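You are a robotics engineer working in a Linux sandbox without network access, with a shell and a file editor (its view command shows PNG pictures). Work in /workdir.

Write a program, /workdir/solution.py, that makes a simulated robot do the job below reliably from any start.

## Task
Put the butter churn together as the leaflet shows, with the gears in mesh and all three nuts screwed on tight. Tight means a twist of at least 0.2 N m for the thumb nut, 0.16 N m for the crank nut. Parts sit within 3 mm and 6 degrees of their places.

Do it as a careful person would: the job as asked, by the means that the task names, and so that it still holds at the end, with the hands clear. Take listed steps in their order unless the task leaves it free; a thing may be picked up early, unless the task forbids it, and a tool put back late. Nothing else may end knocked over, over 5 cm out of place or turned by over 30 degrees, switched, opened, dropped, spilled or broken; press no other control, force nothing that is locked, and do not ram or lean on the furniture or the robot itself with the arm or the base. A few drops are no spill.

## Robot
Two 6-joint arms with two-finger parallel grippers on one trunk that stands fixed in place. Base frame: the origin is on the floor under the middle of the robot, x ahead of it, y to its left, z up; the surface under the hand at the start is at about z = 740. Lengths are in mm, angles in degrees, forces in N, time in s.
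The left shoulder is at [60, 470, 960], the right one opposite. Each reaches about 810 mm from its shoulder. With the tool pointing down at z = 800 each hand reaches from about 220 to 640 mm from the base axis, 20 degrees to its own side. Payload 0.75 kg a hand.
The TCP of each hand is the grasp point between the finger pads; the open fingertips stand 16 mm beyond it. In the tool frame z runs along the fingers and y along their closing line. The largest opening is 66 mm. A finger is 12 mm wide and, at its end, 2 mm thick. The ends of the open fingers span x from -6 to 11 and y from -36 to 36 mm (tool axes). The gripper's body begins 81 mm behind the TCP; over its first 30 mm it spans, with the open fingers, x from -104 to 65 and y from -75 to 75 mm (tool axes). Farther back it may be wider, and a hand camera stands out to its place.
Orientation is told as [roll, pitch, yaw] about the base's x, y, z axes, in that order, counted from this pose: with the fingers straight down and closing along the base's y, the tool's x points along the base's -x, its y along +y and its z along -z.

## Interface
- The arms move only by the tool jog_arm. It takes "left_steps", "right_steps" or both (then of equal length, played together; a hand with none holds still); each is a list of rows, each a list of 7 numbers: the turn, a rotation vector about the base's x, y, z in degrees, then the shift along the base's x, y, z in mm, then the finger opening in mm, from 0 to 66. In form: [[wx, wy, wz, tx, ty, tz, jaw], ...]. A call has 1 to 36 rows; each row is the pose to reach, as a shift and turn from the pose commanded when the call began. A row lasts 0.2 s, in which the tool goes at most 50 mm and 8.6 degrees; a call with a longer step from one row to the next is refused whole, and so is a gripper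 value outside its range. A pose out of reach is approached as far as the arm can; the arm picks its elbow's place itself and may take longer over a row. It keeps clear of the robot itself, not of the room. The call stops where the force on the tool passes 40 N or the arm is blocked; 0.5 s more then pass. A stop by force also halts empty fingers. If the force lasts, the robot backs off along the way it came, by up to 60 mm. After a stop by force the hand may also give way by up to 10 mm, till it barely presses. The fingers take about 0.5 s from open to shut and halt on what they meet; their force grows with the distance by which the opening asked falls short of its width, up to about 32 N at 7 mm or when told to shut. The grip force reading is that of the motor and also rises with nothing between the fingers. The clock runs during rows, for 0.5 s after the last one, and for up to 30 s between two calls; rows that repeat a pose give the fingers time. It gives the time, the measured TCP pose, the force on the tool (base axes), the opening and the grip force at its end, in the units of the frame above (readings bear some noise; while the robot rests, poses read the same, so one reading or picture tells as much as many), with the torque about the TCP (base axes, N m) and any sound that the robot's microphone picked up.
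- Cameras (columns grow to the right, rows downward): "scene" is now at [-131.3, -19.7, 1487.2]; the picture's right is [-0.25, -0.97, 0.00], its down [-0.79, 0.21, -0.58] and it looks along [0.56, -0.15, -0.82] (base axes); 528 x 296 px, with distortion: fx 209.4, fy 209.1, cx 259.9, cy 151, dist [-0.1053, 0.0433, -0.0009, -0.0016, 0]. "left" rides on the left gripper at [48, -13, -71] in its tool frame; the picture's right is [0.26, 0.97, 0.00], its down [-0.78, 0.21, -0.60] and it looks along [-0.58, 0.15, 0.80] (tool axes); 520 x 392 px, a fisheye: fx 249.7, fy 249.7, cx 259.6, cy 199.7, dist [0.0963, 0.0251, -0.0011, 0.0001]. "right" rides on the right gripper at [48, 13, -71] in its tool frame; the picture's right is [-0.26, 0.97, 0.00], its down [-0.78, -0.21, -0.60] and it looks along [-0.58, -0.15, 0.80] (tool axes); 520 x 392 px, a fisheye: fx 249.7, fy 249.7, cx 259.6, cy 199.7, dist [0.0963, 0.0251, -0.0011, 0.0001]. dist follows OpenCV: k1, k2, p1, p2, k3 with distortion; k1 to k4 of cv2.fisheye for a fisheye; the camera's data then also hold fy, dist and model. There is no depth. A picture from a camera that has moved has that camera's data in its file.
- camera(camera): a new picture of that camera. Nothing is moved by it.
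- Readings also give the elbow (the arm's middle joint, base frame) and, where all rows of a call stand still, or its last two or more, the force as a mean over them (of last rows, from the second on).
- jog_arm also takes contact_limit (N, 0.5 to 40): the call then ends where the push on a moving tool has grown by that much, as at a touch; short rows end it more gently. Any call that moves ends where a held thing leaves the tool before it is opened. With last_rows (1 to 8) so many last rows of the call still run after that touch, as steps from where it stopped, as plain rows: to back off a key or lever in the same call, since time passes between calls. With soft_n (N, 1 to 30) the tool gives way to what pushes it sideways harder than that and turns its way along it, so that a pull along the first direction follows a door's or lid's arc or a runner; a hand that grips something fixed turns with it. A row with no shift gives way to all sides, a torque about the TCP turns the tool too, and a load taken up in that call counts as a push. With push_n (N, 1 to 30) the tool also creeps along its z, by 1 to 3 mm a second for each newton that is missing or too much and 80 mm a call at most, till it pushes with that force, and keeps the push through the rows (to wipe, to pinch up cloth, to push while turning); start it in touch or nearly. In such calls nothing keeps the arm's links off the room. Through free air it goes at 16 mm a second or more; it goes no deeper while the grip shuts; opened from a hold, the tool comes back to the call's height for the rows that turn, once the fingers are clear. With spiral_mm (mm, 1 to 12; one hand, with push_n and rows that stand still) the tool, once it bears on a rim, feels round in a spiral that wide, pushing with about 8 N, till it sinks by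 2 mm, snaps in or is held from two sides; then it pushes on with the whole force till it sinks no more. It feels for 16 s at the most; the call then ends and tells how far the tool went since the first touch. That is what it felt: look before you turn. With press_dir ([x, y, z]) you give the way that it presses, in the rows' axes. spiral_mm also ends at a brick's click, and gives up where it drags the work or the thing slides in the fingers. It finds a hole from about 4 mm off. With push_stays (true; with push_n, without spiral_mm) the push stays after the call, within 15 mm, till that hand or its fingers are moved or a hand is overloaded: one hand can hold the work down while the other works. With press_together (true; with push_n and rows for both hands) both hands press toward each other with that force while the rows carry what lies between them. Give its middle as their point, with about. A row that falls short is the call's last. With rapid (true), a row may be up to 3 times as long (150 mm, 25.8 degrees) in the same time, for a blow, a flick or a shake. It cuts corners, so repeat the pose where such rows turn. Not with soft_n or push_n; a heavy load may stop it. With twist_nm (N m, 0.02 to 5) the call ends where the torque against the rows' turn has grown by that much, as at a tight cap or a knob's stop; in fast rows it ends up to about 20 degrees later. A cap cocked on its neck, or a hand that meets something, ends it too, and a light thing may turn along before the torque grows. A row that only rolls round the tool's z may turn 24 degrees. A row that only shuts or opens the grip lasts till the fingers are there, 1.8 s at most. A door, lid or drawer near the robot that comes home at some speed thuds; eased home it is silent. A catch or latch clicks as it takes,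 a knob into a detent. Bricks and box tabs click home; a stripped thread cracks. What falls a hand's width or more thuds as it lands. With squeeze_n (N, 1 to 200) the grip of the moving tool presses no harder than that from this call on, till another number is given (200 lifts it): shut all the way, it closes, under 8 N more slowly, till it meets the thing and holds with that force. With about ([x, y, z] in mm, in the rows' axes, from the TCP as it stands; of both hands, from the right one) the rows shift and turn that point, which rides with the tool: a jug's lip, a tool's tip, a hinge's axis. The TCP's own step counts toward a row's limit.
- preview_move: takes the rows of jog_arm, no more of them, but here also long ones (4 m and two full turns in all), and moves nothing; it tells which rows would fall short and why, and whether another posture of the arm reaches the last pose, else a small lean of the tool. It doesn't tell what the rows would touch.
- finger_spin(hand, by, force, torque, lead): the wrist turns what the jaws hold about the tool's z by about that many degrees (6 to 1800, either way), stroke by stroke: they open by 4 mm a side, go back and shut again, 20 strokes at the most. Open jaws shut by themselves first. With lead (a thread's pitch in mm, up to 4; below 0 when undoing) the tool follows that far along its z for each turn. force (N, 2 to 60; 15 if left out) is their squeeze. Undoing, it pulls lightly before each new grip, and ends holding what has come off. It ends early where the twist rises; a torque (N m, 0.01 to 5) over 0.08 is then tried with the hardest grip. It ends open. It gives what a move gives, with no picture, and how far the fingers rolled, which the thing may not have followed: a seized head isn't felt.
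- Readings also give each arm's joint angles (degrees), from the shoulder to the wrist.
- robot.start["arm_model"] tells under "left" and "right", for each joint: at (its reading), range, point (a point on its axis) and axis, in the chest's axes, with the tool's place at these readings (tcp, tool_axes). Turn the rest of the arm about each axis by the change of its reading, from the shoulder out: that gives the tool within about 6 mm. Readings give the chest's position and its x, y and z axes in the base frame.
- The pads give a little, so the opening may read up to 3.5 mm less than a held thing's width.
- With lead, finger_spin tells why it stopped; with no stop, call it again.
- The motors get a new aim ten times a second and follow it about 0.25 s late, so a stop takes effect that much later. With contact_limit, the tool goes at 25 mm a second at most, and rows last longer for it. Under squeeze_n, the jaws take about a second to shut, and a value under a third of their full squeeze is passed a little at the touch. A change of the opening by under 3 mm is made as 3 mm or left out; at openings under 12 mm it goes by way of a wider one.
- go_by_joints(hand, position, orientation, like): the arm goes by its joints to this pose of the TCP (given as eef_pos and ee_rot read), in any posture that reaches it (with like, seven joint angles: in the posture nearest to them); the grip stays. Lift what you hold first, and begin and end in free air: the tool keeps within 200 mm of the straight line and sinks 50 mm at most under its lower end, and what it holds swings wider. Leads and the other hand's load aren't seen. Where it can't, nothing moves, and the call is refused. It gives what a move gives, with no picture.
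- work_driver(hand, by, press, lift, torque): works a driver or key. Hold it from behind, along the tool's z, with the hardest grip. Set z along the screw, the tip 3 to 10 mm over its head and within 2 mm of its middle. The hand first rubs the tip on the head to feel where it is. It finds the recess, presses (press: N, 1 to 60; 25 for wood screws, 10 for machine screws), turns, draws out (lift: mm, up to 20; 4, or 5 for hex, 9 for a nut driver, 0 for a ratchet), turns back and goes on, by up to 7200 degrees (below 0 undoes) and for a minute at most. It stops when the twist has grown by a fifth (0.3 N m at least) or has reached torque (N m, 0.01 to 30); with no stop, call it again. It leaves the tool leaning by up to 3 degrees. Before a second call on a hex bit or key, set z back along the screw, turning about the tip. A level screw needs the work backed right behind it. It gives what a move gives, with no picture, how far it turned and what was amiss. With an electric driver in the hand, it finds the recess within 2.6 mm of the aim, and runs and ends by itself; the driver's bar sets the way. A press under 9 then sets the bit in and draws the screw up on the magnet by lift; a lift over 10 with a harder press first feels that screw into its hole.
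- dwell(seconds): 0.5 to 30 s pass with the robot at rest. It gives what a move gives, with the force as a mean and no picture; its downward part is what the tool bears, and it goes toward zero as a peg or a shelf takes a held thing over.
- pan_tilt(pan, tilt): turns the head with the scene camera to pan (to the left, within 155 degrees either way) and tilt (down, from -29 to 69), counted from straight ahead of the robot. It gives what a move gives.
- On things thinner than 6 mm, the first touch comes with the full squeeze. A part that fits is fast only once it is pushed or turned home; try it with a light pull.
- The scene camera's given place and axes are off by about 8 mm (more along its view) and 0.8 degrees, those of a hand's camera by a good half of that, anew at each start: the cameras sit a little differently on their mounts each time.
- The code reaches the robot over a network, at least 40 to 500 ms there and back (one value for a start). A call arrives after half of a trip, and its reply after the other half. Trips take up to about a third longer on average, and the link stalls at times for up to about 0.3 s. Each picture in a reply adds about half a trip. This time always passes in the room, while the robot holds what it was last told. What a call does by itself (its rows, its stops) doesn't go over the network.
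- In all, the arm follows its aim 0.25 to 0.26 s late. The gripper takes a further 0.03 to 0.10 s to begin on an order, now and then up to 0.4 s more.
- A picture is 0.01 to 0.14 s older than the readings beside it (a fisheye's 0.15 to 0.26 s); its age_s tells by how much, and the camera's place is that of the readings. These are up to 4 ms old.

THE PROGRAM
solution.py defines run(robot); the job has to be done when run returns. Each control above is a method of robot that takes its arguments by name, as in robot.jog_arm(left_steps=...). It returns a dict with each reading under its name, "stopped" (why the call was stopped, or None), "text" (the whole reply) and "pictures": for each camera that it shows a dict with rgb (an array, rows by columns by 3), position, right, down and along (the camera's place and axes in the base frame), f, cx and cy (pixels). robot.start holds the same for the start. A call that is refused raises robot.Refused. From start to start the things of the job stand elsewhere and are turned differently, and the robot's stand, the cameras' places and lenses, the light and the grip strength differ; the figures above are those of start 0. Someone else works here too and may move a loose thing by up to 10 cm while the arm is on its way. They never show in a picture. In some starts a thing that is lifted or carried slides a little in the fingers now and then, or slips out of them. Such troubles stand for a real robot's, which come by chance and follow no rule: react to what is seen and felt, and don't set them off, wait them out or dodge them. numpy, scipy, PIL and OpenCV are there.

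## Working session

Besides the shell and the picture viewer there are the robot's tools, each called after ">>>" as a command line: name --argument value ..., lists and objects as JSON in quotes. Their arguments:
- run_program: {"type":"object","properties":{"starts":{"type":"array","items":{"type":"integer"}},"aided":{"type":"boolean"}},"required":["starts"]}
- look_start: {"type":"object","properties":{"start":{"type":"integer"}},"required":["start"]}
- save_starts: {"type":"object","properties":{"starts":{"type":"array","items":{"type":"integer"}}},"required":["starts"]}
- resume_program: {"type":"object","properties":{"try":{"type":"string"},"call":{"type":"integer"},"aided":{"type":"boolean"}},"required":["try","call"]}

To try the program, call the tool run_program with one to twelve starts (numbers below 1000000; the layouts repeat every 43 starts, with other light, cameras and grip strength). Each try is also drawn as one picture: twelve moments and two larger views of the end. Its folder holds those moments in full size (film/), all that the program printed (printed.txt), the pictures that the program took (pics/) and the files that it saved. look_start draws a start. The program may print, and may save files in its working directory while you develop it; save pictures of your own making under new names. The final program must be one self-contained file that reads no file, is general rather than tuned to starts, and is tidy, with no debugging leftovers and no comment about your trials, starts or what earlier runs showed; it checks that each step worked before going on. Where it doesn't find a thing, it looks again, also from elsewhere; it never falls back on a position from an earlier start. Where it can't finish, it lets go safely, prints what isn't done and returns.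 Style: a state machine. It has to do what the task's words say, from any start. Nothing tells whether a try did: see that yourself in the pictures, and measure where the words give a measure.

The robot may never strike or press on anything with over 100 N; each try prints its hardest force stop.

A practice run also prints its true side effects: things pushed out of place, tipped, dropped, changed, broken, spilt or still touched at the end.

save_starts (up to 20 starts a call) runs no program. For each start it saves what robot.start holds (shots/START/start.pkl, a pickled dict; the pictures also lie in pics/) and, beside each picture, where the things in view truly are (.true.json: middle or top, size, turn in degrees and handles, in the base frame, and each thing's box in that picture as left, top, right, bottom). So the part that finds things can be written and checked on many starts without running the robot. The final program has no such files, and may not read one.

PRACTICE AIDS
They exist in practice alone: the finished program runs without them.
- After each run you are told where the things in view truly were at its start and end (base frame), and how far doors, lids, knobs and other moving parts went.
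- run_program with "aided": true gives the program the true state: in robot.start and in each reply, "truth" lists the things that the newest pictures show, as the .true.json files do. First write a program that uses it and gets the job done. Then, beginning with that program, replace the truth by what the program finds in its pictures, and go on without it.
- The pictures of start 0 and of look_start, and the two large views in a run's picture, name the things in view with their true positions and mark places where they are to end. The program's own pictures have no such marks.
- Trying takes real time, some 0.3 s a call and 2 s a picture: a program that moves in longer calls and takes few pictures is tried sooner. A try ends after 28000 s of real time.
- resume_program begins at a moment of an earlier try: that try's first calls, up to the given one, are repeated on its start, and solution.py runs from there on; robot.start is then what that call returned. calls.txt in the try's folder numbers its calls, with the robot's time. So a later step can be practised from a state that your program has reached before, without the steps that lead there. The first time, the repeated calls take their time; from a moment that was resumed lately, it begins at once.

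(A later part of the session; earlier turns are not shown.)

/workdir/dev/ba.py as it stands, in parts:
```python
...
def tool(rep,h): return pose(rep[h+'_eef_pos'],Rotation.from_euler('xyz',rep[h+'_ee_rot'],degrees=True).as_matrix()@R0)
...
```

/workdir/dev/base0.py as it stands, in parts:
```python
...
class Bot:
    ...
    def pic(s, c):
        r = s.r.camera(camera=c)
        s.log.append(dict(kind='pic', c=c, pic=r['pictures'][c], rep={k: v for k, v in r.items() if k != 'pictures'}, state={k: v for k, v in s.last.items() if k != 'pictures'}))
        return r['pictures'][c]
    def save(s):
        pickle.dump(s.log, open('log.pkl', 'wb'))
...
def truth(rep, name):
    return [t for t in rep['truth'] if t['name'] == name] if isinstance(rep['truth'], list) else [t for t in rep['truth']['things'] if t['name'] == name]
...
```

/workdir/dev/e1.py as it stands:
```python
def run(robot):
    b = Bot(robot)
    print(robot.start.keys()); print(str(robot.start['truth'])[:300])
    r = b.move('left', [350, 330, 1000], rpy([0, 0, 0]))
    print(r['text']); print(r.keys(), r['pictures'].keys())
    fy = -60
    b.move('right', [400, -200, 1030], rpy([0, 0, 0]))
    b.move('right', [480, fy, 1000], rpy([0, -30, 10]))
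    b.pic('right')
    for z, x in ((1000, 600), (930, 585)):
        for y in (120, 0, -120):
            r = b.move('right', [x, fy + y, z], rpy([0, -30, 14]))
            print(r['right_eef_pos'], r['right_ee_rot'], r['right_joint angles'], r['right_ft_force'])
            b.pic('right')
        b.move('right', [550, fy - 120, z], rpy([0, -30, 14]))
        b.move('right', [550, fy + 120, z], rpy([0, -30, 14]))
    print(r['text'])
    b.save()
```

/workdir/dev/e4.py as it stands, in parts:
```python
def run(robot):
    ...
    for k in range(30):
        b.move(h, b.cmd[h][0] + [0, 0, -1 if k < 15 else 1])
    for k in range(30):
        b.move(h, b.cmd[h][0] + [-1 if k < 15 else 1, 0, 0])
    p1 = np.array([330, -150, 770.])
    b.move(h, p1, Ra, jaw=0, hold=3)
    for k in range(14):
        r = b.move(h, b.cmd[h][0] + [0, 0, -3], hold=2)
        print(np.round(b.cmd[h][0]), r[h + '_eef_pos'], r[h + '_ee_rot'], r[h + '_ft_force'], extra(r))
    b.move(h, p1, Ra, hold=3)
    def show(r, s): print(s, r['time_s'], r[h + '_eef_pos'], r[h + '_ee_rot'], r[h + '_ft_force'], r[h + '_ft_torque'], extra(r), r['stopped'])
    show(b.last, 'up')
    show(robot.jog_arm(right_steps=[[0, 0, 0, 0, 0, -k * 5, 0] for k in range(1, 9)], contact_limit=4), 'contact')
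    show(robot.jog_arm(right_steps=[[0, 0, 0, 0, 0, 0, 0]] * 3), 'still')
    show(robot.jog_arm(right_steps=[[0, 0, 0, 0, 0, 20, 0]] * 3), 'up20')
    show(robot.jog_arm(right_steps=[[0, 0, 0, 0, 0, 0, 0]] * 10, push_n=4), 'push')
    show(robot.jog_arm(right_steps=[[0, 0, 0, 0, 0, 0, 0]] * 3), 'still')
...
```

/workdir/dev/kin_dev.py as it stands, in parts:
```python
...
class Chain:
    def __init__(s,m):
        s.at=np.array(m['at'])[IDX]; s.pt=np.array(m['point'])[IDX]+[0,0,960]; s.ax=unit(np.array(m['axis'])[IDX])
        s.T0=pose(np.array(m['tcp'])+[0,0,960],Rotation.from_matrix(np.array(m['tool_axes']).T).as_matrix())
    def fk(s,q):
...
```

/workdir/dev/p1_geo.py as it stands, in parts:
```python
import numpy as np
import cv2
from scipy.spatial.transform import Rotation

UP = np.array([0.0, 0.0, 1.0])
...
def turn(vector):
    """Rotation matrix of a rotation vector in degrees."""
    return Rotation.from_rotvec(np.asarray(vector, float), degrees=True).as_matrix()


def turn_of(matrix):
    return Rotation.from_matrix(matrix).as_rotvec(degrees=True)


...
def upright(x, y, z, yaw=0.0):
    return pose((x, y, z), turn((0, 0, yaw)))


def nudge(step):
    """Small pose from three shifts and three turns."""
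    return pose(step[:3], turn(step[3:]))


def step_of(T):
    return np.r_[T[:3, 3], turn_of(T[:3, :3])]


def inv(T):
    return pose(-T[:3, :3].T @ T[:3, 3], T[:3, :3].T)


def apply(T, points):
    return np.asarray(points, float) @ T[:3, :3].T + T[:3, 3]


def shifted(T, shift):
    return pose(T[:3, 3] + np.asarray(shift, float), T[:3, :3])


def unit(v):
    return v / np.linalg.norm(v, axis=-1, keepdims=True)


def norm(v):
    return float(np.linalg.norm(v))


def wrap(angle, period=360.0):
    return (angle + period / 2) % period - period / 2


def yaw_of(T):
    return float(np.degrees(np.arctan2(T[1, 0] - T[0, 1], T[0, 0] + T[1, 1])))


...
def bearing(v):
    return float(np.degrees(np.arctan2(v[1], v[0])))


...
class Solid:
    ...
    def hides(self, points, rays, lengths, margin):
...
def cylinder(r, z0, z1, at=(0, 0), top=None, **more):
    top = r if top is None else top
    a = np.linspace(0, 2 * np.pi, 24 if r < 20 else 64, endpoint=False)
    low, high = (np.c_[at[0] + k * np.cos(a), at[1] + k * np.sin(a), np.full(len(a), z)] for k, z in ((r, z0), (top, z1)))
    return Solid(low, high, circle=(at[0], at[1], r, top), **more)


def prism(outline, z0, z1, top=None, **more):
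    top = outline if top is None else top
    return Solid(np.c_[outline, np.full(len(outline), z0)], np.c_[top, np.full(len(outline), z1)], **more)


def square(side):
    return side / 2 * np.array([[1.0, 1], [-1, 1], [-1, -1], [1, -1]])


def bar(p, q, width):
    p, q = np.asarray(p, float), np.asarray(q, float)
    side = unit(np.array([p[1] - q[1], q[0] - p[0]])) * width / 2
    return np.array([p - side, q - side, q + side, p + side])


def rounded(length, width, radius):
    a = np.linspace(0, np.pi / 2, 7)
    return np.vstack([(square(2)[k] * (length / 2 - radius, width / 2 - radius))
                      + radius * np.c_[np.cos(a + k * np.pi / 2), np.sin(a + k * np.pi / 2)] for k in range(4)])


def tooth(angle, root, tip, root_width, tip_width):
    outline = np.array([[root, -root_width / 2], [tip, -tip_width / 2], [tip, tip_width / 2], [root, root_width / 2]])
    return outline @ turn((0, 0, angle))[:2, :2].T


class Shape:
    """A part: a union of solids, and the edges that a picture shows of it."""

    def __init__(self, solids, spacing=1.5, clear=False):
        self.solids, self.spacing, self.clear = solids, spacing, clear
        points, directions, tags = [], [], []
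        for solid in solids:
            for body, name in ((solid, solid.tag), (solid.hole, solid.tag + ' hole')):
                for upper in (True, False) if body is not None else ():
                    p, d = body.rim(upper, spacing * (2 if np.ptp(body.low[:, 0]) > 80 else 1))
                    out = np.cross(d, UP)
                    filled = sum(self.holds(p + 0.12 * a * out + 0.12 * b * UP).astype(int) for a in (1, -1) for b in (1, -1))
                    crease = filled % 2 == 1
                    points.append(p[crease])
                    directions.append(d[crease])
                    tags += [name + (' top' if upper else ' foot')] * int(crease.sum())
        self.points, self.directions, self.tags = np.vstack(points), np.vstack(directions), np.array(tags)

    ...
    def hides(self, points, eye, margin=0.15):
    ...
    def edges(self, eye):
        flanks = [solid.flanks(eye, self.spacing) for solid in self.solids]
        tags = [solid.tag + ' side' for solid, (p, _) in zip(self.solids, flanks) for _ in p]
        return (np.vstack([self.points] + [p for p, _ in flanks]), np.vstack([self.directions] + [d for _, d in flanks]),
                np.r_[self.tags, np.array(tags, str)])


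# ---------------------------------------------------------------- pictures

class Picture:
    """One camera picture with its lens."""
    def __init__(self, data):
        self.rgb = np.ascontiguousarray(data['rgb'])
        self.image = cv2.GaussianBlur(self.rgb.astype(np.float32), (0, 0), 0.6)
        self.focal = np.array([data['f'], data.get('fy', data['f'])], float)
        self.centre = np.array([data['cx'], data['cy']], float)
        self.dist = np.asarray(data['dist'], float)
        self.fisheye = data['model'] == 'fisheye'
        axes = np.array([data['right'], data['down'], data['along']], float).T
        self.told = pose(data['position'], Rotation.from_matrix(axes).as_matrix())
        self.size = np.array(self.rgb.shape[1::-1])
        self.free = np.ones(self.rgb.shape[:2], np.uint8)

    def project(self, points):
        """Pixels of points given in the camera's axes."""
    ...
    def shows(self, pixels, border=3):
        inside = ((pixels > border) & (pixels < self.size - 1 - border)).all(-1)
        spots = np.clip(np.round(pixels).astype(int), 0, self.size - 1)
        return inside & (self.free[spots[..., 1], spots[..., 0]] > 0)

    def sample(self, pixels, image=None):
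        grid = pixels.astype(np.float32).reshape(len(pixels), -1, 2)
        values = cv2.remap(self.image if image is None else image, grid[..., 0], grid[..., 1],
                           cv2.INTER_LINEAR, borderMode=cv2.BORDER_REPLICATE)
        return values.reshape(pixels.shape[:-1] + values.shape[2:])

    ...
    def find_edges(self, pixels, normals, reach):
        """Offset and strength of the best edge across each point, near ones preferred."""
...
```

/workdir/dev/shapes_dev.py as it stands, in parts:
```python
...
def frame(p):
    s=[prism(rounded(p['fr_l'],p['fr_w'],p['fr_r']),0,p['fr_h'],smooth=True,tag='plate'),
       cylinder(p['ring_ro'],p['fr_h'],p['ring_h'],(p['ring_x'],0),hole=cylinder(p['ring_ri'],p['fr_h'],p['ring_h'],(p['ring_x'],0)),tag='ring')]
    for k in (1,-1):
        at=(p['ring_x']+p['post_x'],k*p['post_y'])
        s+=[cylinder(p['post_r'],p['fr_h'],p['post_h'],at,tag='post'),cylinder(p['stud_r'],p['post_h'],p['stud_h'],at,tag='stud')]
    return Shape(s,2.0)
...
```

View /workdir/pics/m.png

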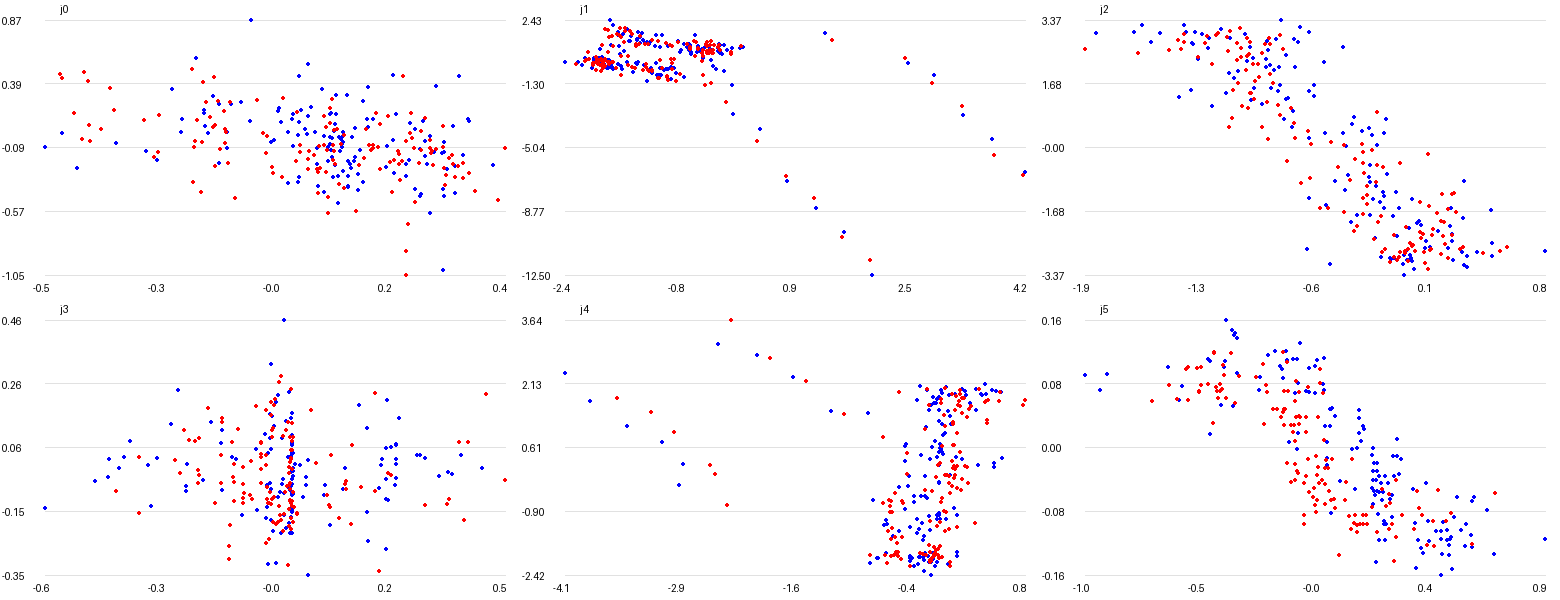

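```bash
cd /workdir; cp dev/p1_geo.py dev/p1_old.py; mkdir -p src; python3 - <<'E'
s=open('dev/p1_geo.py').read()
s=s.replace('''import numpy as np
import cv2
from scipy.spatial.transform import Rotation
''','''import itertools

import cv2
import numpy as np
from scipy.spatial.transform import Rotation
''')
s=s.replace('''    return Rotation.from_rotvec(np.asarray(vector, float), degrees=True).as_matrix()''','''    return cv2.Rodrigues(np.radians(np.asarray(vector, float)))[0]''')
s=s.replace('''def shifted(T, shift):''','''def carry_over(T):
    """Matrix that restates a small step, given in the axes of T, in the outer axes."""
    R = T[:3, :3]
    return np.block([[R, np.radians(np.cross(T[:3, 3], R.T).T)], [np.zeros((3, 3)), R]])


def spread(*deviations):
    return np.diag(np.square(np.array(deviations, float)))


def shifted(T, shift):''')
s=s.replace('''    def __init__(self, solids, spacing=1.5, clear=False):
        self.solids, self.spacing, self.clear = solids, spacing, clear''','''    def __init__(self, solids, spacing=1.5, clear=False, faint=()):
        self.solids, self.spacing, self.clear, self.faint = solids, spacing, clear, faint''')
s=s.replace('''        return (np.vstack([self.points] + [p for p, _ in flanks]), np.vstack([self.directions] + [d for _, d in flanks]),
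                np.r_[self.tags, np.array(tags, str)])''','''        tags = np.r_[self.tags, np.array(tags, str)]
        keep = ~np.isin(tags, self.faint)
        return (np.vstack([self.points] + [p for p, _ in flanks])[keep],
                np.vstack([self.directions] + [d for _, d in flanks])[keep], tags[keep])''')
s=s[:s.index('# ---------------------------------------------------------------- pictures')].rstrip()+'\n'
open('src/p1_geo.py','w').write(s)
E
cat > src/p2_parts.py <<'E'
# ---------------------------------------------------------------- the churn's parts
# Each part has its origin under its bore. The frame's front faces its -x.

TABLE = 740.0
TRAY_FLOOR = 6.0
PLATE = 10.2
POST = np.array([22.1, 64.3])
POST_TOP, STUD_TOP = 133.0, 148.5
BRIDGE = 7.7
PIN = np.array([-42.7, 0.0])
PIN_TOP = 43.9


def frame_shape():
    solids = [prism(rounded(139.7, 176, 20.3) + (0.66, 0), 0, PLATE, smooth=True, tag='plate'),
              cylinder(55, PLATE, 15.6, hole=cylinder(51.1, PLATE, 15.6), tag='ring')]
    for side in (1, -1):
        solids += [cylinder(6.2, PLATE, POST_TOP, POST * (1, side), tag='post'),
                   cylinder(3.9, POST_TOP, STUD_TOP, POST * (1, side), tag='stud')]
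    return Shape(solids, 2.0)


def jar_shape():
    return Shape([cylinder(49, 0, 100, top=50, tag='wall')], clear=True)


def paddle_shape():
    solids = [cylinder(4.85, 0, 119.7, tag='shaft'), prism(square(7), 119.7, 141, tag='square'),
              cylinder(7.75, 16.8, 75, tag='wood')]
    for low, high in ((18.4, 41.9), (48.8, 70.3)):
        solids += [prism(bar(-end, end, 3.5), low, high, tag='blade') for end in 33.75 * np.eye(2)]
    return Shape(solids)


def lid_shape():
    return Shape([cylinder(51.2, 7.4, 10.6, tag='disc'),
                  cylinder(11.7, 10.6, 27, hole=cylinder(5.3, 10.6, 27), tag='hub')])


def bridge_shape():
    solids = [cylinder(13.1, 0, BRIDGE, hole=cylinder(7.5, 0, BRIDGE), tag='hub'),
              cylinder(10.8, 0, BRIDGE, PIN, tag='boss'), prism(bar((-8, 0), PIN, 17.7), 0, BRIDGE, tag='arm'),
              cylinder(4.0, BRIDGE, 37.2, PIN, tag='pin'), cylinder(3.3, 37.2, PIN_TOP, PIN, tag='thread')]
    for eye in (POST, POST * (1, -1)):
        solids += [cylinder(11.9, 0, BRIDGE, eye, hole=cylinder(5.5, 0, BRIDGE, eye), tag='eye'),
                   prism(bar(8 * unit(eye), eye - 6 * unit(eye), 15.3), 0, BRIDGE, tag='arm')]
    return Shape(solids)


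def thumb_nut_shape():
    return Shape([cylinder(14.2, 5.4, 14.9, hole=cylinder(4.05, 5.4, 14.9), tag='knurl')], 1.0)


def small_gear_shape():
    solids = [cylinder(9.64, 0, 16.8, hole=prism(square(7.2), 0, 16.8), tag='hub')]
    return Shape(solids + [prism(tooth(30 * k, 9.3, 13.85, 2.9, 0.6), 0, 8.9, tag='tooth') for k in range(12)], 1.0)


def large_gear_shape():
    solids = [cylinder(27.95, 0, 8.5, tag='disc'), cylinder(12, 8.5, 20.7, tag='hub'),
              prism(square(14.1), 20.7, 26.4, hole=prism(square(8.8), 20.7, 26.4), tag='square'),
              prism(square(14.1), 26.4, 27.4, top=square(11), hole=prism(square(8.8), 26.4, 27.4), tag='bevel')]
    return Shape(solids + [prism(tooth(6 + 12 * k, 27.75, 31.9, 3.0, 0.6), 0, 8.5, tag='tooth') for k in range(30)])


def crank_shape():
    knob, weight = (46.1, 0), (-35.1, 0)
    return Shape([cylinder(15, 0, 5.5, hole=prism(square(14.9), 0, 5.5), tag='eye'),
                  prism(bar((9, 0), knob, 12.4), 0, 5.5, tag='arm'), prism(bar((-9, 0), weight, 12.4), 0, 5.5, tag='arm'),
                  cylinder(8.7, 5.5, 31.6, knob, top=9.2, tag='knob'), cylinder(13.8, 0, 11.6, weight, tag='weight'),
                  cylinder(13.8, 11.6, 13.6, weight, top=12.4, tag='cap')])


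def crank_nut_shape():
    return Shape([cylinder(13.1, 5, 14.3, tag='knurl'), cylinder(13.1, 14.3, 16.5, top=9, tag='dome')], 1.0)


def finger_shape(opening):
    """Both fingers in the tool's axes."""
    solids = []
    for side in (1, -1):
        def section(x0, x1, inner, outer):
            y0, y1 = sorted((side * (opening / 2 + inner), side * (opening / 2 + outer)))
            return np.array([[x1, y1], [x0, y1], [x0, y0], [x1, y0]])
        middle = section(-21.1, 19.1, 5.42, 25.75)
        solids += [prism(middle, -38, 16.2, top=section(-1.44, 8.48, 0.05, 1.76), smooth=True, tag='wedge'),
                   prism(section(-27.35, 26, 7.2, 34), -55, -38, top=middle, smooth=True, tag='root')]
    return Shape(solids, 1.0, faint=('wedge foot', 'root foot', 'root top', 'root side'))


def green(r, g, b):
    return ((g - np.maximum(r, b)) / (g + 10) - 0.04) / 0.1


def red(r, g, b):
    return ((r - np.maximum(g, b)) / (r + 10) - 0.25) / 0.2


def brass(r, g, b):
    return ((np.minimum(r, g) - b) / (g + 10) - 0.2) / 0.2


def wood(r, g, b):
    return ((r - b) / (r + 10) - 0.15) / 0.15


def black(r, g, b):
    return (110 - np.maximum(np.maximum(r, g), b)) / 40


class Part:
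    """A part and what is known of its place."""

    def __init__(self, name, shape, colour=None, period=None):
        self.name, self.shape, self.colour, self.period = name, shape, colour, period
        self.pose = None


def churn_parts():
    parts = [Part('frame', frame_shape(), green, 360), Part('jar', jar_shape()), Part('paddle', paddle_shape(), wood, 90),
             Part('lid', lid_shape()), Part('bridge', bridge_shape(), green, 360),
             Part('first thumb nut', thumb_nut_shape(), brass), Part('second thumb nut', thumb_nut_shape(), brass),
             Part('small gear', small_gear_shape(), brass, 90), Part('large gear', large_gear_shape(), red, 180),
             Part('crank', crank_shape(), None, 360), Part('crank nut', crank_nut_shape(), black)]
    return {part.name: part for part in parts}
E
python3 - <<'E'
s=open('/workdir/dev/p1_old.py').read()
s=s[s.index('# ---------------------------------------------------------------- pictures'):]
s=s.replace('''        self.free = np.ones(self.rgb.shape[:2], np.uint8)
''','''        self.free = np.ones(self.rgb.shape[:2], np.uint8)
        self.maps = {}
''')
s+='''
    def grain(self, blur):
        """Map of the edges' directions, as the cosine and sine of twice their normal's angle."""
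        if blur not in self.maps:
            smooth = cv2.GaussianBlur(self.image, (0, 0), 0.7)
            gx, gy = cv2.Sobel(smooth, -1, 1, 0) / 8, cv2.Sobel(smooth, -1, 0, 1) / 8
            xx, xy, yy = (gx * gx).sum(2), (gx * gy).sum(2), (gy * gy).sum(2)
            field = np.dstack([xx - yy, 2 * xy]) * (self.free / (xx + yy + 16))[..., None]
            self.maps[blur] = cv2.GaussianBlur(field, (0, 0), blur)
        return self.maps[blur]

    def tint(self, colour, blur):
        """Map from 0 to 1 of how well each pixel has the colour."""
        if (colour, blur) not in self.maps:
            match = np.clip(colour(*np.moveaxis(self.image, -1, 0)), 0, 1)
            self.maps[colour, blur] = cv2.GaussianBlur(match, (0, 0), blur)
        return self.maps[colour, blur]

    def mask(self, shape, T):
        """Marks what a near shape covers."""
        covered = np.zeros_like(self.free)
        for solid in shape.solids:
            corners = np.vstack([solid.low, solid.high])
            points = np.vstack([a + np.linspace(0, 1, 7)[:, None] * (corners - a)[:, None] for a in corners])
            pixels = np.clip(self.project(apply(T, points.reshape(-1, 3))), -2000, 2000)
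            cv2.fillConvexPoly(covered, cv2.convexHull(np.round(pixels).astype(np.int32)), 1)
        self.free = 1 - cv2.dilate(covered, np.ones((5, 5), np.uint8))
        self.maps = {}


# ---------------------------------------------------------------- fitting shapes to pictures
# Poses are in the camera's axes here; a doubt is the covariance of a step in the shape's own axes.

def outline(picture, shape, T, screens=(), whole=False):
    """The shape's edge points that should show, with their directions and tags."""
    eye = inv(T)[:3, 3]
    points, directions, tags = shape.edges(eye)
    keep = np.ones(len(points), bool) if whole else picture.shows(picture.project(apply(T, points)))
    keep[keep] = ~shape.hides(points[keep], eye)
    for other, U in screens:
        keep[keep] = ~other.hides(apply(inv(U) @ T, points[keep]), inv(U)[:3, 3])
    return points[keep], directions[keep], tags[keep]


def contour_sides(shape, T, points, directions):
    """For each edge point: 1 or -1 where the shape fills only that side of it, else 0."""
    eye = inv(T)[:3, 3]
    across = unit(np.cross(points - eye, directions))
    filled = [shape.hides(eye + 4 * (points + side * across - eye), eye, 0) for side in (0.7, -0.7)]
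    return filled[0].astype(int) - filled[1]


def hunt(picture, shape, colour, T, doubt, screens=(), tries=150, edges=1.0):
    """The pose within the doubt at which the shape's edges and colour match best."""
    random = np.random.default_rng(0)
    values, axes = np.linalg.eigh(doubt)
    scale = axes * np.sqrt(values)
    middle, width, merit = np.zeros(6), np.eye(6), 0.0
    for round_ in range(12):
        if round_ % 4 == 0:
            now = T @ nudge(scale @ middle)
            points, directions, _ = outline(picture, shape, now, screens, whole=True)
            if len(points) < 8:
                return T, 0.0
            pick = random.permutation(len(points))[:160]
            points, directions = points[pick], directions[pick]
            sides = contour_sides(shape, now, points, directions) if colour else None
        draws = middle + random.standard_normal((tries, 6)) @ width.T
        draws[0] = middle
        steps = draws @ scale.T
        turns = T[:3, :3] @ Rotation.from_rotvec(steps[:, 3:], degrees=True).as_matrix()
        placed = points @ turns.transpose(0, 2, 1) + apply(T, steps[:, :3])[:, None]
        pixels, normals = picture.normals(placed, directions @ turns.transpose(0, 2, 1))
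        scatter = np.sqrt(np.mean(((pixels - pixels[0]) * normals).sum(-1) ** 2))
        blur = min((1, 2, 4, 8), key=lambda b: abs(np.log(b * 3 / (scatter + 0.1))))
        field = picture.sample(pixels, picture.grain(blur))
        nx, ny = normals[..., 0], normals[..., 1]
        match = edges * (field[..., 0] * (nx * nx - ny * ny) + field[..., 1] * 2 * nx * ny) * np.sqrt(blur)
        if colour:
            tint, gap = picture.tint(colour, blur), (1 + blur) * normals
            ahead, behind = picture.sample(pixels + gap, tint), picture.sample(pixels - gap, tint)
            match = match + 1.5 * sides * (ahead - behind) + 0.15 * (sides == 0) * (ahead + behind)
        merits = (match * picture.shows(pixels)).mean(1) - 0.003 * (draws ** 2).sum(1)
        elite = draws[np.argsort(-merits)[:max(10, tries // 12)]]
        width = np.linalg.cholesky(0.45 * width @ width.T + 0.55 * np.cov(elite.T))
        middle, merit = elite.mean(0), float(merits.max())
    return T @ nudge(scale @ middle), merit


class Fit:
    """A shape drawn onto a picture's edges, from a start near the truth."""

    def __init__(self, picture, shape, start, expected, doubt, screens=(), reaches=(5, 4, 3, 2.5, 2, 2), contour=False):
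        self.pose, self.support, self.count, self.weights = start, 0.0, 0, np.zeros((6, 6))
        belief = np.linalg.inv(doubt)
        for index, reach in enumerate(reaches):
            if index % 3 == 0:
                points, directions, self.tags = outline(picture, shape, self.pose, screens)
                if contour and len(points):
                    keep = contour_sides(shape, self.pose, points, directions) != 0
                    points, directions, self.tags = points[keep], directions[keep], self.tags[keep]
                if len(points) < 8:
                    return
            self.pixels, normals = picture.normals(apply(self.pose, points), directions @ self.pose[:3, :3].T)
            self.offsets, self.strength = picture.find_edges(self.pixels, normals, reach)
            weight = self.strength / (self.strength + 8) / (1 + (self.offsets / (0.3 * reach)) ** 2) ** 2
            weight *= 4 * min(1, 80 / len(points))
            moved = [picture.project(apply(self.pose @ nudge(step), points)) for step in 0.01 * np.eye(6)]
            slopes = ((np.array(moved) - self.pixels) * normals).sum(-1) / 0.01
            self.weights = (slopes * weight) @ slopes.T
            pull = (slopes * weight) @ self.offsets + belief @ step_of(inv(self.pose) @ expected)
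            self.pose = self.pose @ nudge(np.linalg.solve(self.weights + belief, pull))
        self.count = len(points)
        self.support = float(np.mean((self.strength > 5) & (np.abs(self.offsets) < 0.9)))
'''
open('/workdir/src/p3_sight.py','w').write(s)
E
cat > src/p4_arm.py <<'E'
# ---------------------------------------------------------------- arms

JOINTS = [0, 1, 3, 4, 5, 6]
DOWN = np.diag([-1.0, 1.0, -1.0])
PLAY = np.array([0.25, 0.8, 0.65, 0.2, 0.25, 0.42])
DROOP = np.array([0.0, 0.00115, 0.0012, 0.0, 0.0, 0.0])
REACH = 588.0
OPEN = 66.0


class Trouble(Exception):
    """A step did not work."""


class Chain:
    """An arm's kinematics."""

    def __init__(self, model, chest):
        self.rest = np.array(model['at'])[JOINTS]
        self.limits = np.array(model['range'])[JOINTS]
        self.points = np.array(model['point'])[JOINTS] + chest
        self.axes = unit(np.array(model['axis'])[JOINTS])
        self.tool = pose(np.array(model['tcp']) + chest, Rotation.from_matrix(np.array(model['tool_axes']).T).as_matrix())
        self.shoulder = self.points[1]
        self.hand = norm(self.tool[:3, 3] - self.points[4])

    def forward(self, joints):
        """The tool's pose, and a point and the direction of each joint's axis."""
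        T, points, axes = np.eye(4), np.zeros((6, 3)), np.zeros((6, 3))
        for k, angle in enumerate(joints - self.rest):
            points[k], axes[k] = apply(T, self.points[k]), T[:3, :3] @ self.axes[k]
            R = turn(self.axes[k] * angle)
            T = T @ pose(self.points[k] - R @ self.points[k], R)
        return T @ self.tool, points, axes

    def slopes(self, joints, point=(0, 0, 0)):
        """The tool's pose, and how a point of the tool shifts and turns with each joint."""
        T, points, axes = self.forward(joints)
        return T, np.r_[np.radians(np.cross(axes, apply(T, point) - points)).T, axes.T]

    def load(self, joints):
        """The moment of the arm's own weight about each joint, in units of the hand's weight."""
        T, points, axes = self.forward(joints)
        masses = [(1, 0.6, (points[1] + points[2]) / 2), (2, 0.6, points[3]), (5, 1.0, (points[4] + T[:3, 3]) / 2)]
        return sum(-mass * np.cross(axes, place - points)[:, 2] * (np.arange(6) <= link) for link, mass, place in masses)

    def wrist(self, T):
        return T[:3, 3] - self.hand * T[:3, 2]

    def inverse(self, goal, joints=None):
        if joints is None:
            heading = bearing(self.wrist(goal) - self.shoulder)
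            joints = np.array([heading, 30, 80, 0, 60, wrap(heading - yaw_of(goal @ pose(axes=DOWN)))])
        for _ in range(30):
            T, J = self.slopes(joints)
            error = np.r_[goal[:3, 3] - T[:3, 3], turn_of(goal[:3, :3] @ T[:3, :3].T)]
            if np.abs(error).max() < 2e-3:
                break
            step = np.linalg.solve(J.T @ J + 1e-5 * np.eye(6), J.T @ error)
            joints = joints + step / max(1, np.abs(step).max() / 20)
        return joints


class Arm:
    """One arm with its camera. Poses are true ones: the readings put right by the calibration."""

    def __init__(self, robot, side):
        self.robot, self.side, start = robot, side, robot.start
        self.chain = Chain(start['arm_model'][side], np.array(start['chest position']))
        self.errors = np.zeros(8)
        self.take(start)
        self.slack, self.jaw = np.zeros(6), OPEN
        self.told_mount = inv(self.chain.forward(self.joints)[0]) @ Picture(start['pictures'][side]).told
        self.mount, self.mounts, self.fingers = self.told_mount, [], {}

    def take(self, reply):
        self.reply = reply
        read = {name: reply[f'{self.side}_{name}'] for name in ('eef_pos', 'ee_rot', 'joint angles', 'opening', 'ft_force')}
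        axes = Rotation.from_euler('xyz', read['ee_rot'], degrees=True).as_matrix() @ DOWN
        self.joints = self.chain.inverse(pose(read['eef_pos'], axes), np.array(read['joint angles'])[JOINTS])
        self.opening, self.force = read['opening'], np.array(read['ft_force'])

    def bent(self, joints, errors=None):
        """The links' true angles at these readings: each has an offset, and two give under the arm's weight."""
        errors = self.errors if errors is None else errors
        return joints + errors[:6] + np.r_[0, errors[6:], 0, 0, 0] * (self.chain.load(joints) - (0, 800, 350, 0, 0, 0)) / 1000

    @property
    def pose(self):
        return self.chain.forward(self.bent(self.joints))[0]

    def joints_for(self, goal, near=None):
        angles = self.chain.inverse(goal, None if near is None else near + self.errors[:6])
        return 2 * angles - self.errors[:6] - self.bent(angles - self.errors[:6])

    def stretch(self, goal):
        return norm(self.chain.wrist(goal) - self.chain.shoulder)

    def axes(self, place, lean=0.0, roll=0.0):
        """Fingers down and leaning away from the shoulder; without roll the camera is on the shoulder's side."""
        heading = bearing(np.asarray(place) - self.chain.shoulder)
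        return turn((0, 0, heading)) @ turn((0, -lean, 0)) @ turn((0, 0, roll)) @ DOWN

    # -- motion

    def aim(self, joints, slack):
        """The pose to command, so that the soft joints come to rest at these readings."""
        return self.chain.forward(joints - DROOP * self.chain.load(joints) + slack)[0]

    def rows_for(self, path, slacks, jaw):
        origin, rows = self.aim(self.joints, self.slack), []
        for joints, slack in zip(path, slacks):
            T = self.aim(joints, slack)
            rows.append([*map(float, turn_of(T[:3, :3] @ origin[:3, :3].T)), *map(float, T[:3, 3] - origin[:3, 3]), float(jaw)])
        return rows

    def taken_up(self, slack, change, share=1.0):
        """The slack that each joint needs to make its change."""
        way = np.sign(change)
        return np.where(way == 0, slack, way * np.maximum(share * PLAY, np.minimum(way * slack, PLAY)))

    def account(self, reply, joints, slack, pressed=False):
        """Takes a reply, and works out how far each joint now trails its aim."""
        before = self.joints
        self.take(reply)
        self.slack = slack + joints - self.joints
        if reply['stopped']:
            self.slack = np.zeros(6)
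        elif not pressed:
            self.slack = np.where(np.abs(self.joints - before) > 1.5, slack, np.clip(self.slack, -PLAY, PLAY))

    def line(self, goal, pace=25.0, count=None):
        """Joint readings and slacks along a straight way to the goal, eased at both ends."""
        start, end = self.pose, self.joints_for(goal)
        swing = turn_of(goal[:3, :3] @ start[:3, :3].T)
        length = max(norm(goal[:3, 3] - start[:3, 3]), 5 * norm(swing), 5 * abs(end[5] - self.joints[5]))
        count = count or int(np.ceil(1.2 * length / pace + 0.5))
        path, slacks, joints, slack = [], [], self.joints, self.slack
        shares = np.arange(1, count + 1) / count
        shares = shares - 0.2 * np.sin(2 * np.pi * shares) / (2 * np.pi)
        for share in shares:
            joints = self.joints_for(pose(start[:3, 3] + share * (goal - start)[:3, 3], turn(share * swing) @ start[:3, :3]), joints)
            path.append(joints)
        path = np.array(path)
        path[:, 5] += shares * 360 * np.round((end[5] - path[-1, 5]) / 360)
        for change in np.diff(np.vstack([self.joints, path]), axis=0):
            slack = self.taken_up(slack, change * (np.abs(change) > 0.05))
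            slacks.append(slack)
        return path, np.array(slacks)

    def play(self, path, slacks, hold=1, pressed=False, **options):
        rows = self.rows_for(path, slacks, self.jaw)
        reply = self.robot.jog_arm(**{self.side + '_steps': rows + rows[-1:] * hold}, **options)
        self.account(reply, path[-1], slacks[-1], pressed)
        return reply

    def travel(self, goal, pace=25.0, jaw=None):
        """Goes straight to a pose through free air."""
        if self.stretch(goal) > REACH + 10:
            raise Trouble(f'the {self.side} hand cannot reach {np.round(goal[:3, 3])}')
        self.jaw = self.jaw if jaw is None else jaw
        while True:
            path, slacks = self.line(goal, pace)
            count = len(path) if len(path) <= 33 else min(33, int(len(path) * 0.6))
            reply = self.play(path[:count], slacks[:count], hold=2)
            if reply['stopped']:
                raise Trouble(f'the {self.side} arm was stopped: {reply["stopped"]}')
            if count == len(path):
                return

    def miss(self, goal, point):
        T = self.pose
        return np.r_[apply(goal, point) - apply(T, point), turn_of(goal[:3, :3] @ T[:3, :3].T)]

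    def step(self, goal, point, tolerance, pressed=False):
        """One small move toward the goal, made with those joints that add the least scatter."""
        error = self.miss(goal, point) / tolerance
        J = self.chain.slopes(self.bent(self.joints), point)[1] / tolerance[:, None]
        best, least = np.zeros(6), np.inf
        for used in itertools.product((False, True), repeat=6):
            used, change = np.array(used), np.zeros(6)
            if used.any():
                change[used] = np.linalg.lstsq(J[:, used], error, rcond=None)[0]
                idle = np.maximum(PLAY - np.sign(change) * self.slack, 0)
                scatter = used * (0.06 + 0.12 * idle + 0.08 * np.abs(change))
                cost = np.sum((J @ change - error) ** 2) + np.sum((J * scatter) ** 2)
                if cost < least:
                    best, least = change, cost
        return self.play([self.joints + best], [self.taken_up(self.slack, best, 0.75)], pressed=pressed)

    def settle(self, goal, point=(0, 0, 0), within=(0.5, 1.0, 1.0), tries=10):
        """Creeps to a pose till a point of the tool is within (sideways, up or down, degrees) of its place."""
        tolerance = np.array([within[0]] * 2 + [within[1]] + [within[2]] * 3)
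        for _ in range(tries):
            error = self.miss(goal, point) / tolerance
            if max(norm(error[:2]), abs(error[2]), norm(error[3:])) < 1:
                return True
            self.step(goal, point, tolerance)
        return False

    def grip(self, opening, **options):
        self.jaw = float(np.clip(opening, 0, OPEN))
        self.play([self.joints], [self.slack], hold=2, pressed=True, **options)
        return self.opening

    # -- camera

    def finger_model(self):
        opening = round(self.opening, 1)
        if opening not in self.fingers:
            self.fingers[opening] = finger_shape(opening)
        return self.fingers[opening]

    def snap(self, gauge=False):
        picture = Picture(self.robot.camera(camera=self.side)['pictures'][self.side])
        if gauge:
            self.gauge_mount(picture)
        picture.mask(self.finger_model(), inv(self.mount))
        picture.joints, picture.tool = self.joints, self.pose
        picture.camera = picture.tool @ self.mount
        return picture

    def gauge_mount(self, picture):
        """Finds how the camera sits on the hand, from the outline of the fingers."""
        fingers, told = self.finger_model(), inv(self.told_mount)
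        doubt = carry_over(self.told_mount) @ spread(3, 3, 3, 0.25, 0.25, 0.25) @ carry_over(self.told_mount).T
        start, _ = hunt(picture, fingers, black, told, doubt, edges=0.3)
        fit = Fit(picture, fingers, start, told, doubt, contour=True)
        self.mounts.append((fit.support, step_of(told @ inv(fit.pose))))
        best = max(support for support, _ in self.mounts)
        self.mount = self.told_mount @ nudge(np.median([step for support, step in self.mounts if support > best - 0.1], axis=0))


ARM_DOUBT = spread(0.6, 0.6, 0.6, 0.15, 0.15, 0.15)


def calibrate(arms, sightings, marks):
    """Finds the arms' joint errors and the frame's places that best explain all sightings of the frame.

    A sighting is (arm, joints, fit, index of the frame's place); a mark is (x, y, yaw) of such a place.
    """
    deviation = np.r_[np.tile([3.0] * 6 + [1.0] * 2, len(arms)), np.tile([200.0, 200, 60], len(marks))]
    expected = np.r_[np.zeros(8 * len(arms)), np.ravel(marks)]
    state = np.r_[np.ravel([arm.errors for arm in arms]), np.ravel(marks)]
    for _ in range(6):
        weights, pull = np.diag(deviation ** -2), (expected - state) / deviation ** 2
        for arm, joints, fit, mark in sightings:
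            index = np.r_[8 * arms.index(arm) + np.arange(8), 8 * len(arms) + 3 * mark + np.arange(3)]

            def misfit(values):
                camera = arm.chain.forward(arm.bent(joints, values[:8]))[0] @ arm.mount
                return step_of(inv(camera @ fit.pose) @ upright(values[8], values[9], TABLE, values[10]))
            error = misfit(state[index])
            J = np.array([misfit(state[index] + step) - error for step in 0.01 * np.eye(11)]).T / 0.01
            lever = carry_over(inv(fit.pose))
            trust = np.linalg.inv(np.linalg.inv(fit.weights + 1e-4 * np.eye(6)) + lever @ ARM_DOUBT @ lever.T)
            fit.misfit = float(error @ trust @ error)
            trust = trust / np.sqrt(1 + fit.misfit / 20)
            weights[np.ix_(index, index)] += J.T @ trust @ J
            pull[index] -= J.T @ trust @ error
        state = state + np.linalg.solve(weights, pull)
    for k, arm in enumerate(arms):
        arm.errors = state[8 * k:8 * k + 8]
    return state[8 * len(arms):].reshape(-1, 3)
E
cat > dev/lib.py <<'E'
# dev: loads the source modules into one namespace
import glob, pickle, os, sys, json
for _f in sorted(glob.glob('/workdir/src/p[1-4]*.py')): exec(compile(open(_f).read(), _f, 'exec'))
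from PIL import Image, ImageDraw
np.set_printoptions(suppress=True, linewidth=200, precision=2)
def draw(pic, items, sc=2, box=None):
    im = Image.fromarray(pic.rgb).resize((pic.size[0]*sc, pic.size[1]*sc), Image.BICUBIC); d = ImageDraw.Draw(im)
    for uv, col in items:
        for u, v in (uv+.5)*sc-.5: d.rectangle((u-.5, v-.5, u+.5, v+.5), fill=col)
    if box is not None: im = im.crop([int(x*sc) for x in box])
    return im.rotate(180)
def grid(ims, cols, out='/workdir/pics/m.png'):
    w = max(i.width for i in ims); h = max(i.height for i in ims)
    W = Image.new('RGB', (w*cols, h*((len(ims)+cols-1)//cols)))
    for k, i in enumerate(ims): W.paste(i, (w*(k % cols), h*(k//cols)))
    W.save(out)
def zoom(pic, uv, size=390, col='magenta', pad=12):
    m = (uv.min(0)+uv.max(0))/2; h = np.ptp(uv, axis=0).max()/2+pad; sc = int(np.ceil(size/2/h))
    return draw(pic, [(uv, col)] if col else [], sc, (*(m-h), *(m+h))).resize((size, size), Image.LANCZOS)
class Fake:
    def __init__(s, start): s.start = start
E
cat > dev/t_mount.py <<'E'
from lib import *
import time
F,X=pickle.load(open('/workdir/dev/fing.pkl','rb')); k=4; ims=[]
for s in list(range(1,6))+list(range(7,20)):
    st=pickle.load(open(f'/workdir/shots/{s}/start.pkl','rb'))
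    for h in ('right','left'):
        a=Arm(Fake(st),h); p=Picture(st['pictures'][h]); t=time.time(); a.gauge_mount(p)
        print(s,h,round(a.mounts[0][0],2),a.mounts[0][1],X[k][:3]-a.mounts[0][1][:3],round(time.time()-t,2)); k+=1
        if len(ims)<6:
            p.mask(a.finger_model(),inv(a.mount)); p.rgb=np.where(p.free[...,None]>0,p.rgb,p.rgb//2+(80,0,0)).astype(np.uint8); ims.append(draw(p,[],1))
grid(ims,3)
E
rm -f pics/m*.png; cd dev; python3 t_mount.py
```

```text
1 right 0.94 [ 6.84 -6.83 -3.02  0.11  0.08 -0.08] [-0.06 -0.01  0.01] 0.23
1 left 0.97 [ 2.33 -0.02 -4.73 -0.14  0.5  -0.11] [0.45 0.09 0.1 ] 0.22
2 right 0.97 [-4.13  1.27 -9.65 -0.14 -0.03  0.28] [ 0.03 -0.02  0.15] 0.22
2 left 0.97 [ 0.28 -1.93  0.26 -0.15  0.09 -0.4 ] [0.13 0.   0.07] 0.22
3 right 0.93 [ 1.6   0.12  1.55 -0.03 -0.29  0.21] [-0.22  0.07 -0.03] 0.22
3 left 0.98 [-3.07 -1.93  9.62 -0.2   0.06 -0.3 ] [ 2.4  2.8 -6.9] 0.22
4 right 0.97 [-2.54 -2.93 -3.45 -0.19 -0.04 -0.14] [ 0.01  0.21 -0.2 ] 0.22
4 left 0.95 [ 3.74 -0.53 -0.85 -0.03 -0.24  0.11] [-0.17 -0.   -0.07] 0.22
5 right 0.95 [-5.53  5.63 -6.69 -0.36 -0.2  -0.29] [-0.01  0.01  0.14] 0.2
5 left 0.98 [2.37 2.88 1.3  0.12 0.21 0.32] [ 0.04 -0.1   0.03] 0.21
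7 right 0.94 [-5.62 -1.24  2.28  0.01 -0.38  0.02] [-0.22 -0.01  0.12] 0.22
7 left 0.97 [-2.4   2.93 -3.17  0.31  0.4  -0.48] [ 0.4  -0.21  0.13] 0.21
8 right 0.64 [ 1.24  4.2   5.83 -0.09  0.4  -0.39] [ 0.6  -0.42  1.09] 0.2
8 left 0.99 [-1.1   1.37  2.58 -0.04  0.31 -0.45] [ 0.23  0.03 -0.05] 0.21
9 right 0.48 [ 0.77  7.34  1.4  -0.56  0.11 -0.08] [ 1.19 -0.9   3.45] 0.21
9 left 0.94 [ 0.72  1.    2.01 -0.25  0.21 -0.01] [0.07 0.11 0.02] 0.21
10 right 0.94 [ 4.75 -0.36  0.1   0.11  0.17  0.37] [-2.39 -1.66  5.92] 0.21
10 left 0.95 [-1.95 -0.29  4.84 -0.45 -0.29 -0.3 ] [-0.1   0.35 -0.26] 0.22
11 right 0.95 [-2.18  1.14  0.76  0.18 -0.01 -0.01] [ 0.03 -0.12  0.23] 0.21
11 left 0.97 [  4.6   -2.46 -12.57  -0.2    0.23   0.02] [0.08 0.07 0.32] 0.21
12 right 0.94 [ 3.97  1.95  4.15 -0.26  0.08 -0.28] [0.01 0.06 0.02] 0.22
12 left 0.98 [ 4.6   0.15  6.79 -0.   -0.01  0.26] [-0.07 -0.07  0.05] 0.22
13 right 0.92 [-1.68  1.41  2.31 -0.11 -0.23  0.62] [-0.17  0.09 -0.01] 0.19
13 left 0.97 [-1.97  3.69 -2.55  0.15 -0.26  0.02] [-0.12 -0.14  0.12] 0.19
14 right 0.93 [-0.38  0.14  0.42  0.06 -0.24 -0.03] [-2.28 -1.28  6.99] 0.19
14 left 0.96 [-2.35 -3.13 -3.78  0.24  0.36 -0.08] [ 0.34 -0.18  0.06] 0.19
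15 right 0.91 [-1.   -3.95  1.91  0.08 -0.16 -0.2 ] [-0.03  0.03 -0.21] 0.19
15 left 0.93 [-2.8   0.18 -0.3  -0.46 -0.13  0.4 ] [-0.06  0.19 -0.23] 0.2
16 right 0.86 [-1.16  4.75  2.41  0.23  0.06  0.21] [ 0.1  -0.25  0.24] 0.19
16 left 0.94 [ 0.79 -0.78  4.49 -0.16  0.17 -0.03] [0.11 0.06 0.12] 0.19
17 right 0.97 [-4.33 -1.37 -5.47  0.14  0.01  0.2 ] [ 0.07 -0.08  0.27] 0.19
17 left 0.95 [ 0.72 -1.73 -5.38 -0.04  0.12 -0.2 ] [ 0.11 -0.07  0.28] 0.19
18 right 0.92 [-0.61  0.68  3.52  0.11 -0.24  0.05] [-0.11 -0.06 -0.14] 0.19
18 left 0.95 [ 2.95 -1.83  0.47 -0.09  0.26 -0.19] [ 0.1   0.04 -0.13] 0.19
19 right 0.96 [-1.85 -4.48  1.4  -0.24 -0.09  0.29] [-0.09  0.09 -0.14] 0.19
19 left 0.96 [ 2.49  0.94  2.92  0.11  0.17 -0.18] [ 0.07 -0.02 -0.12] 0.2
```

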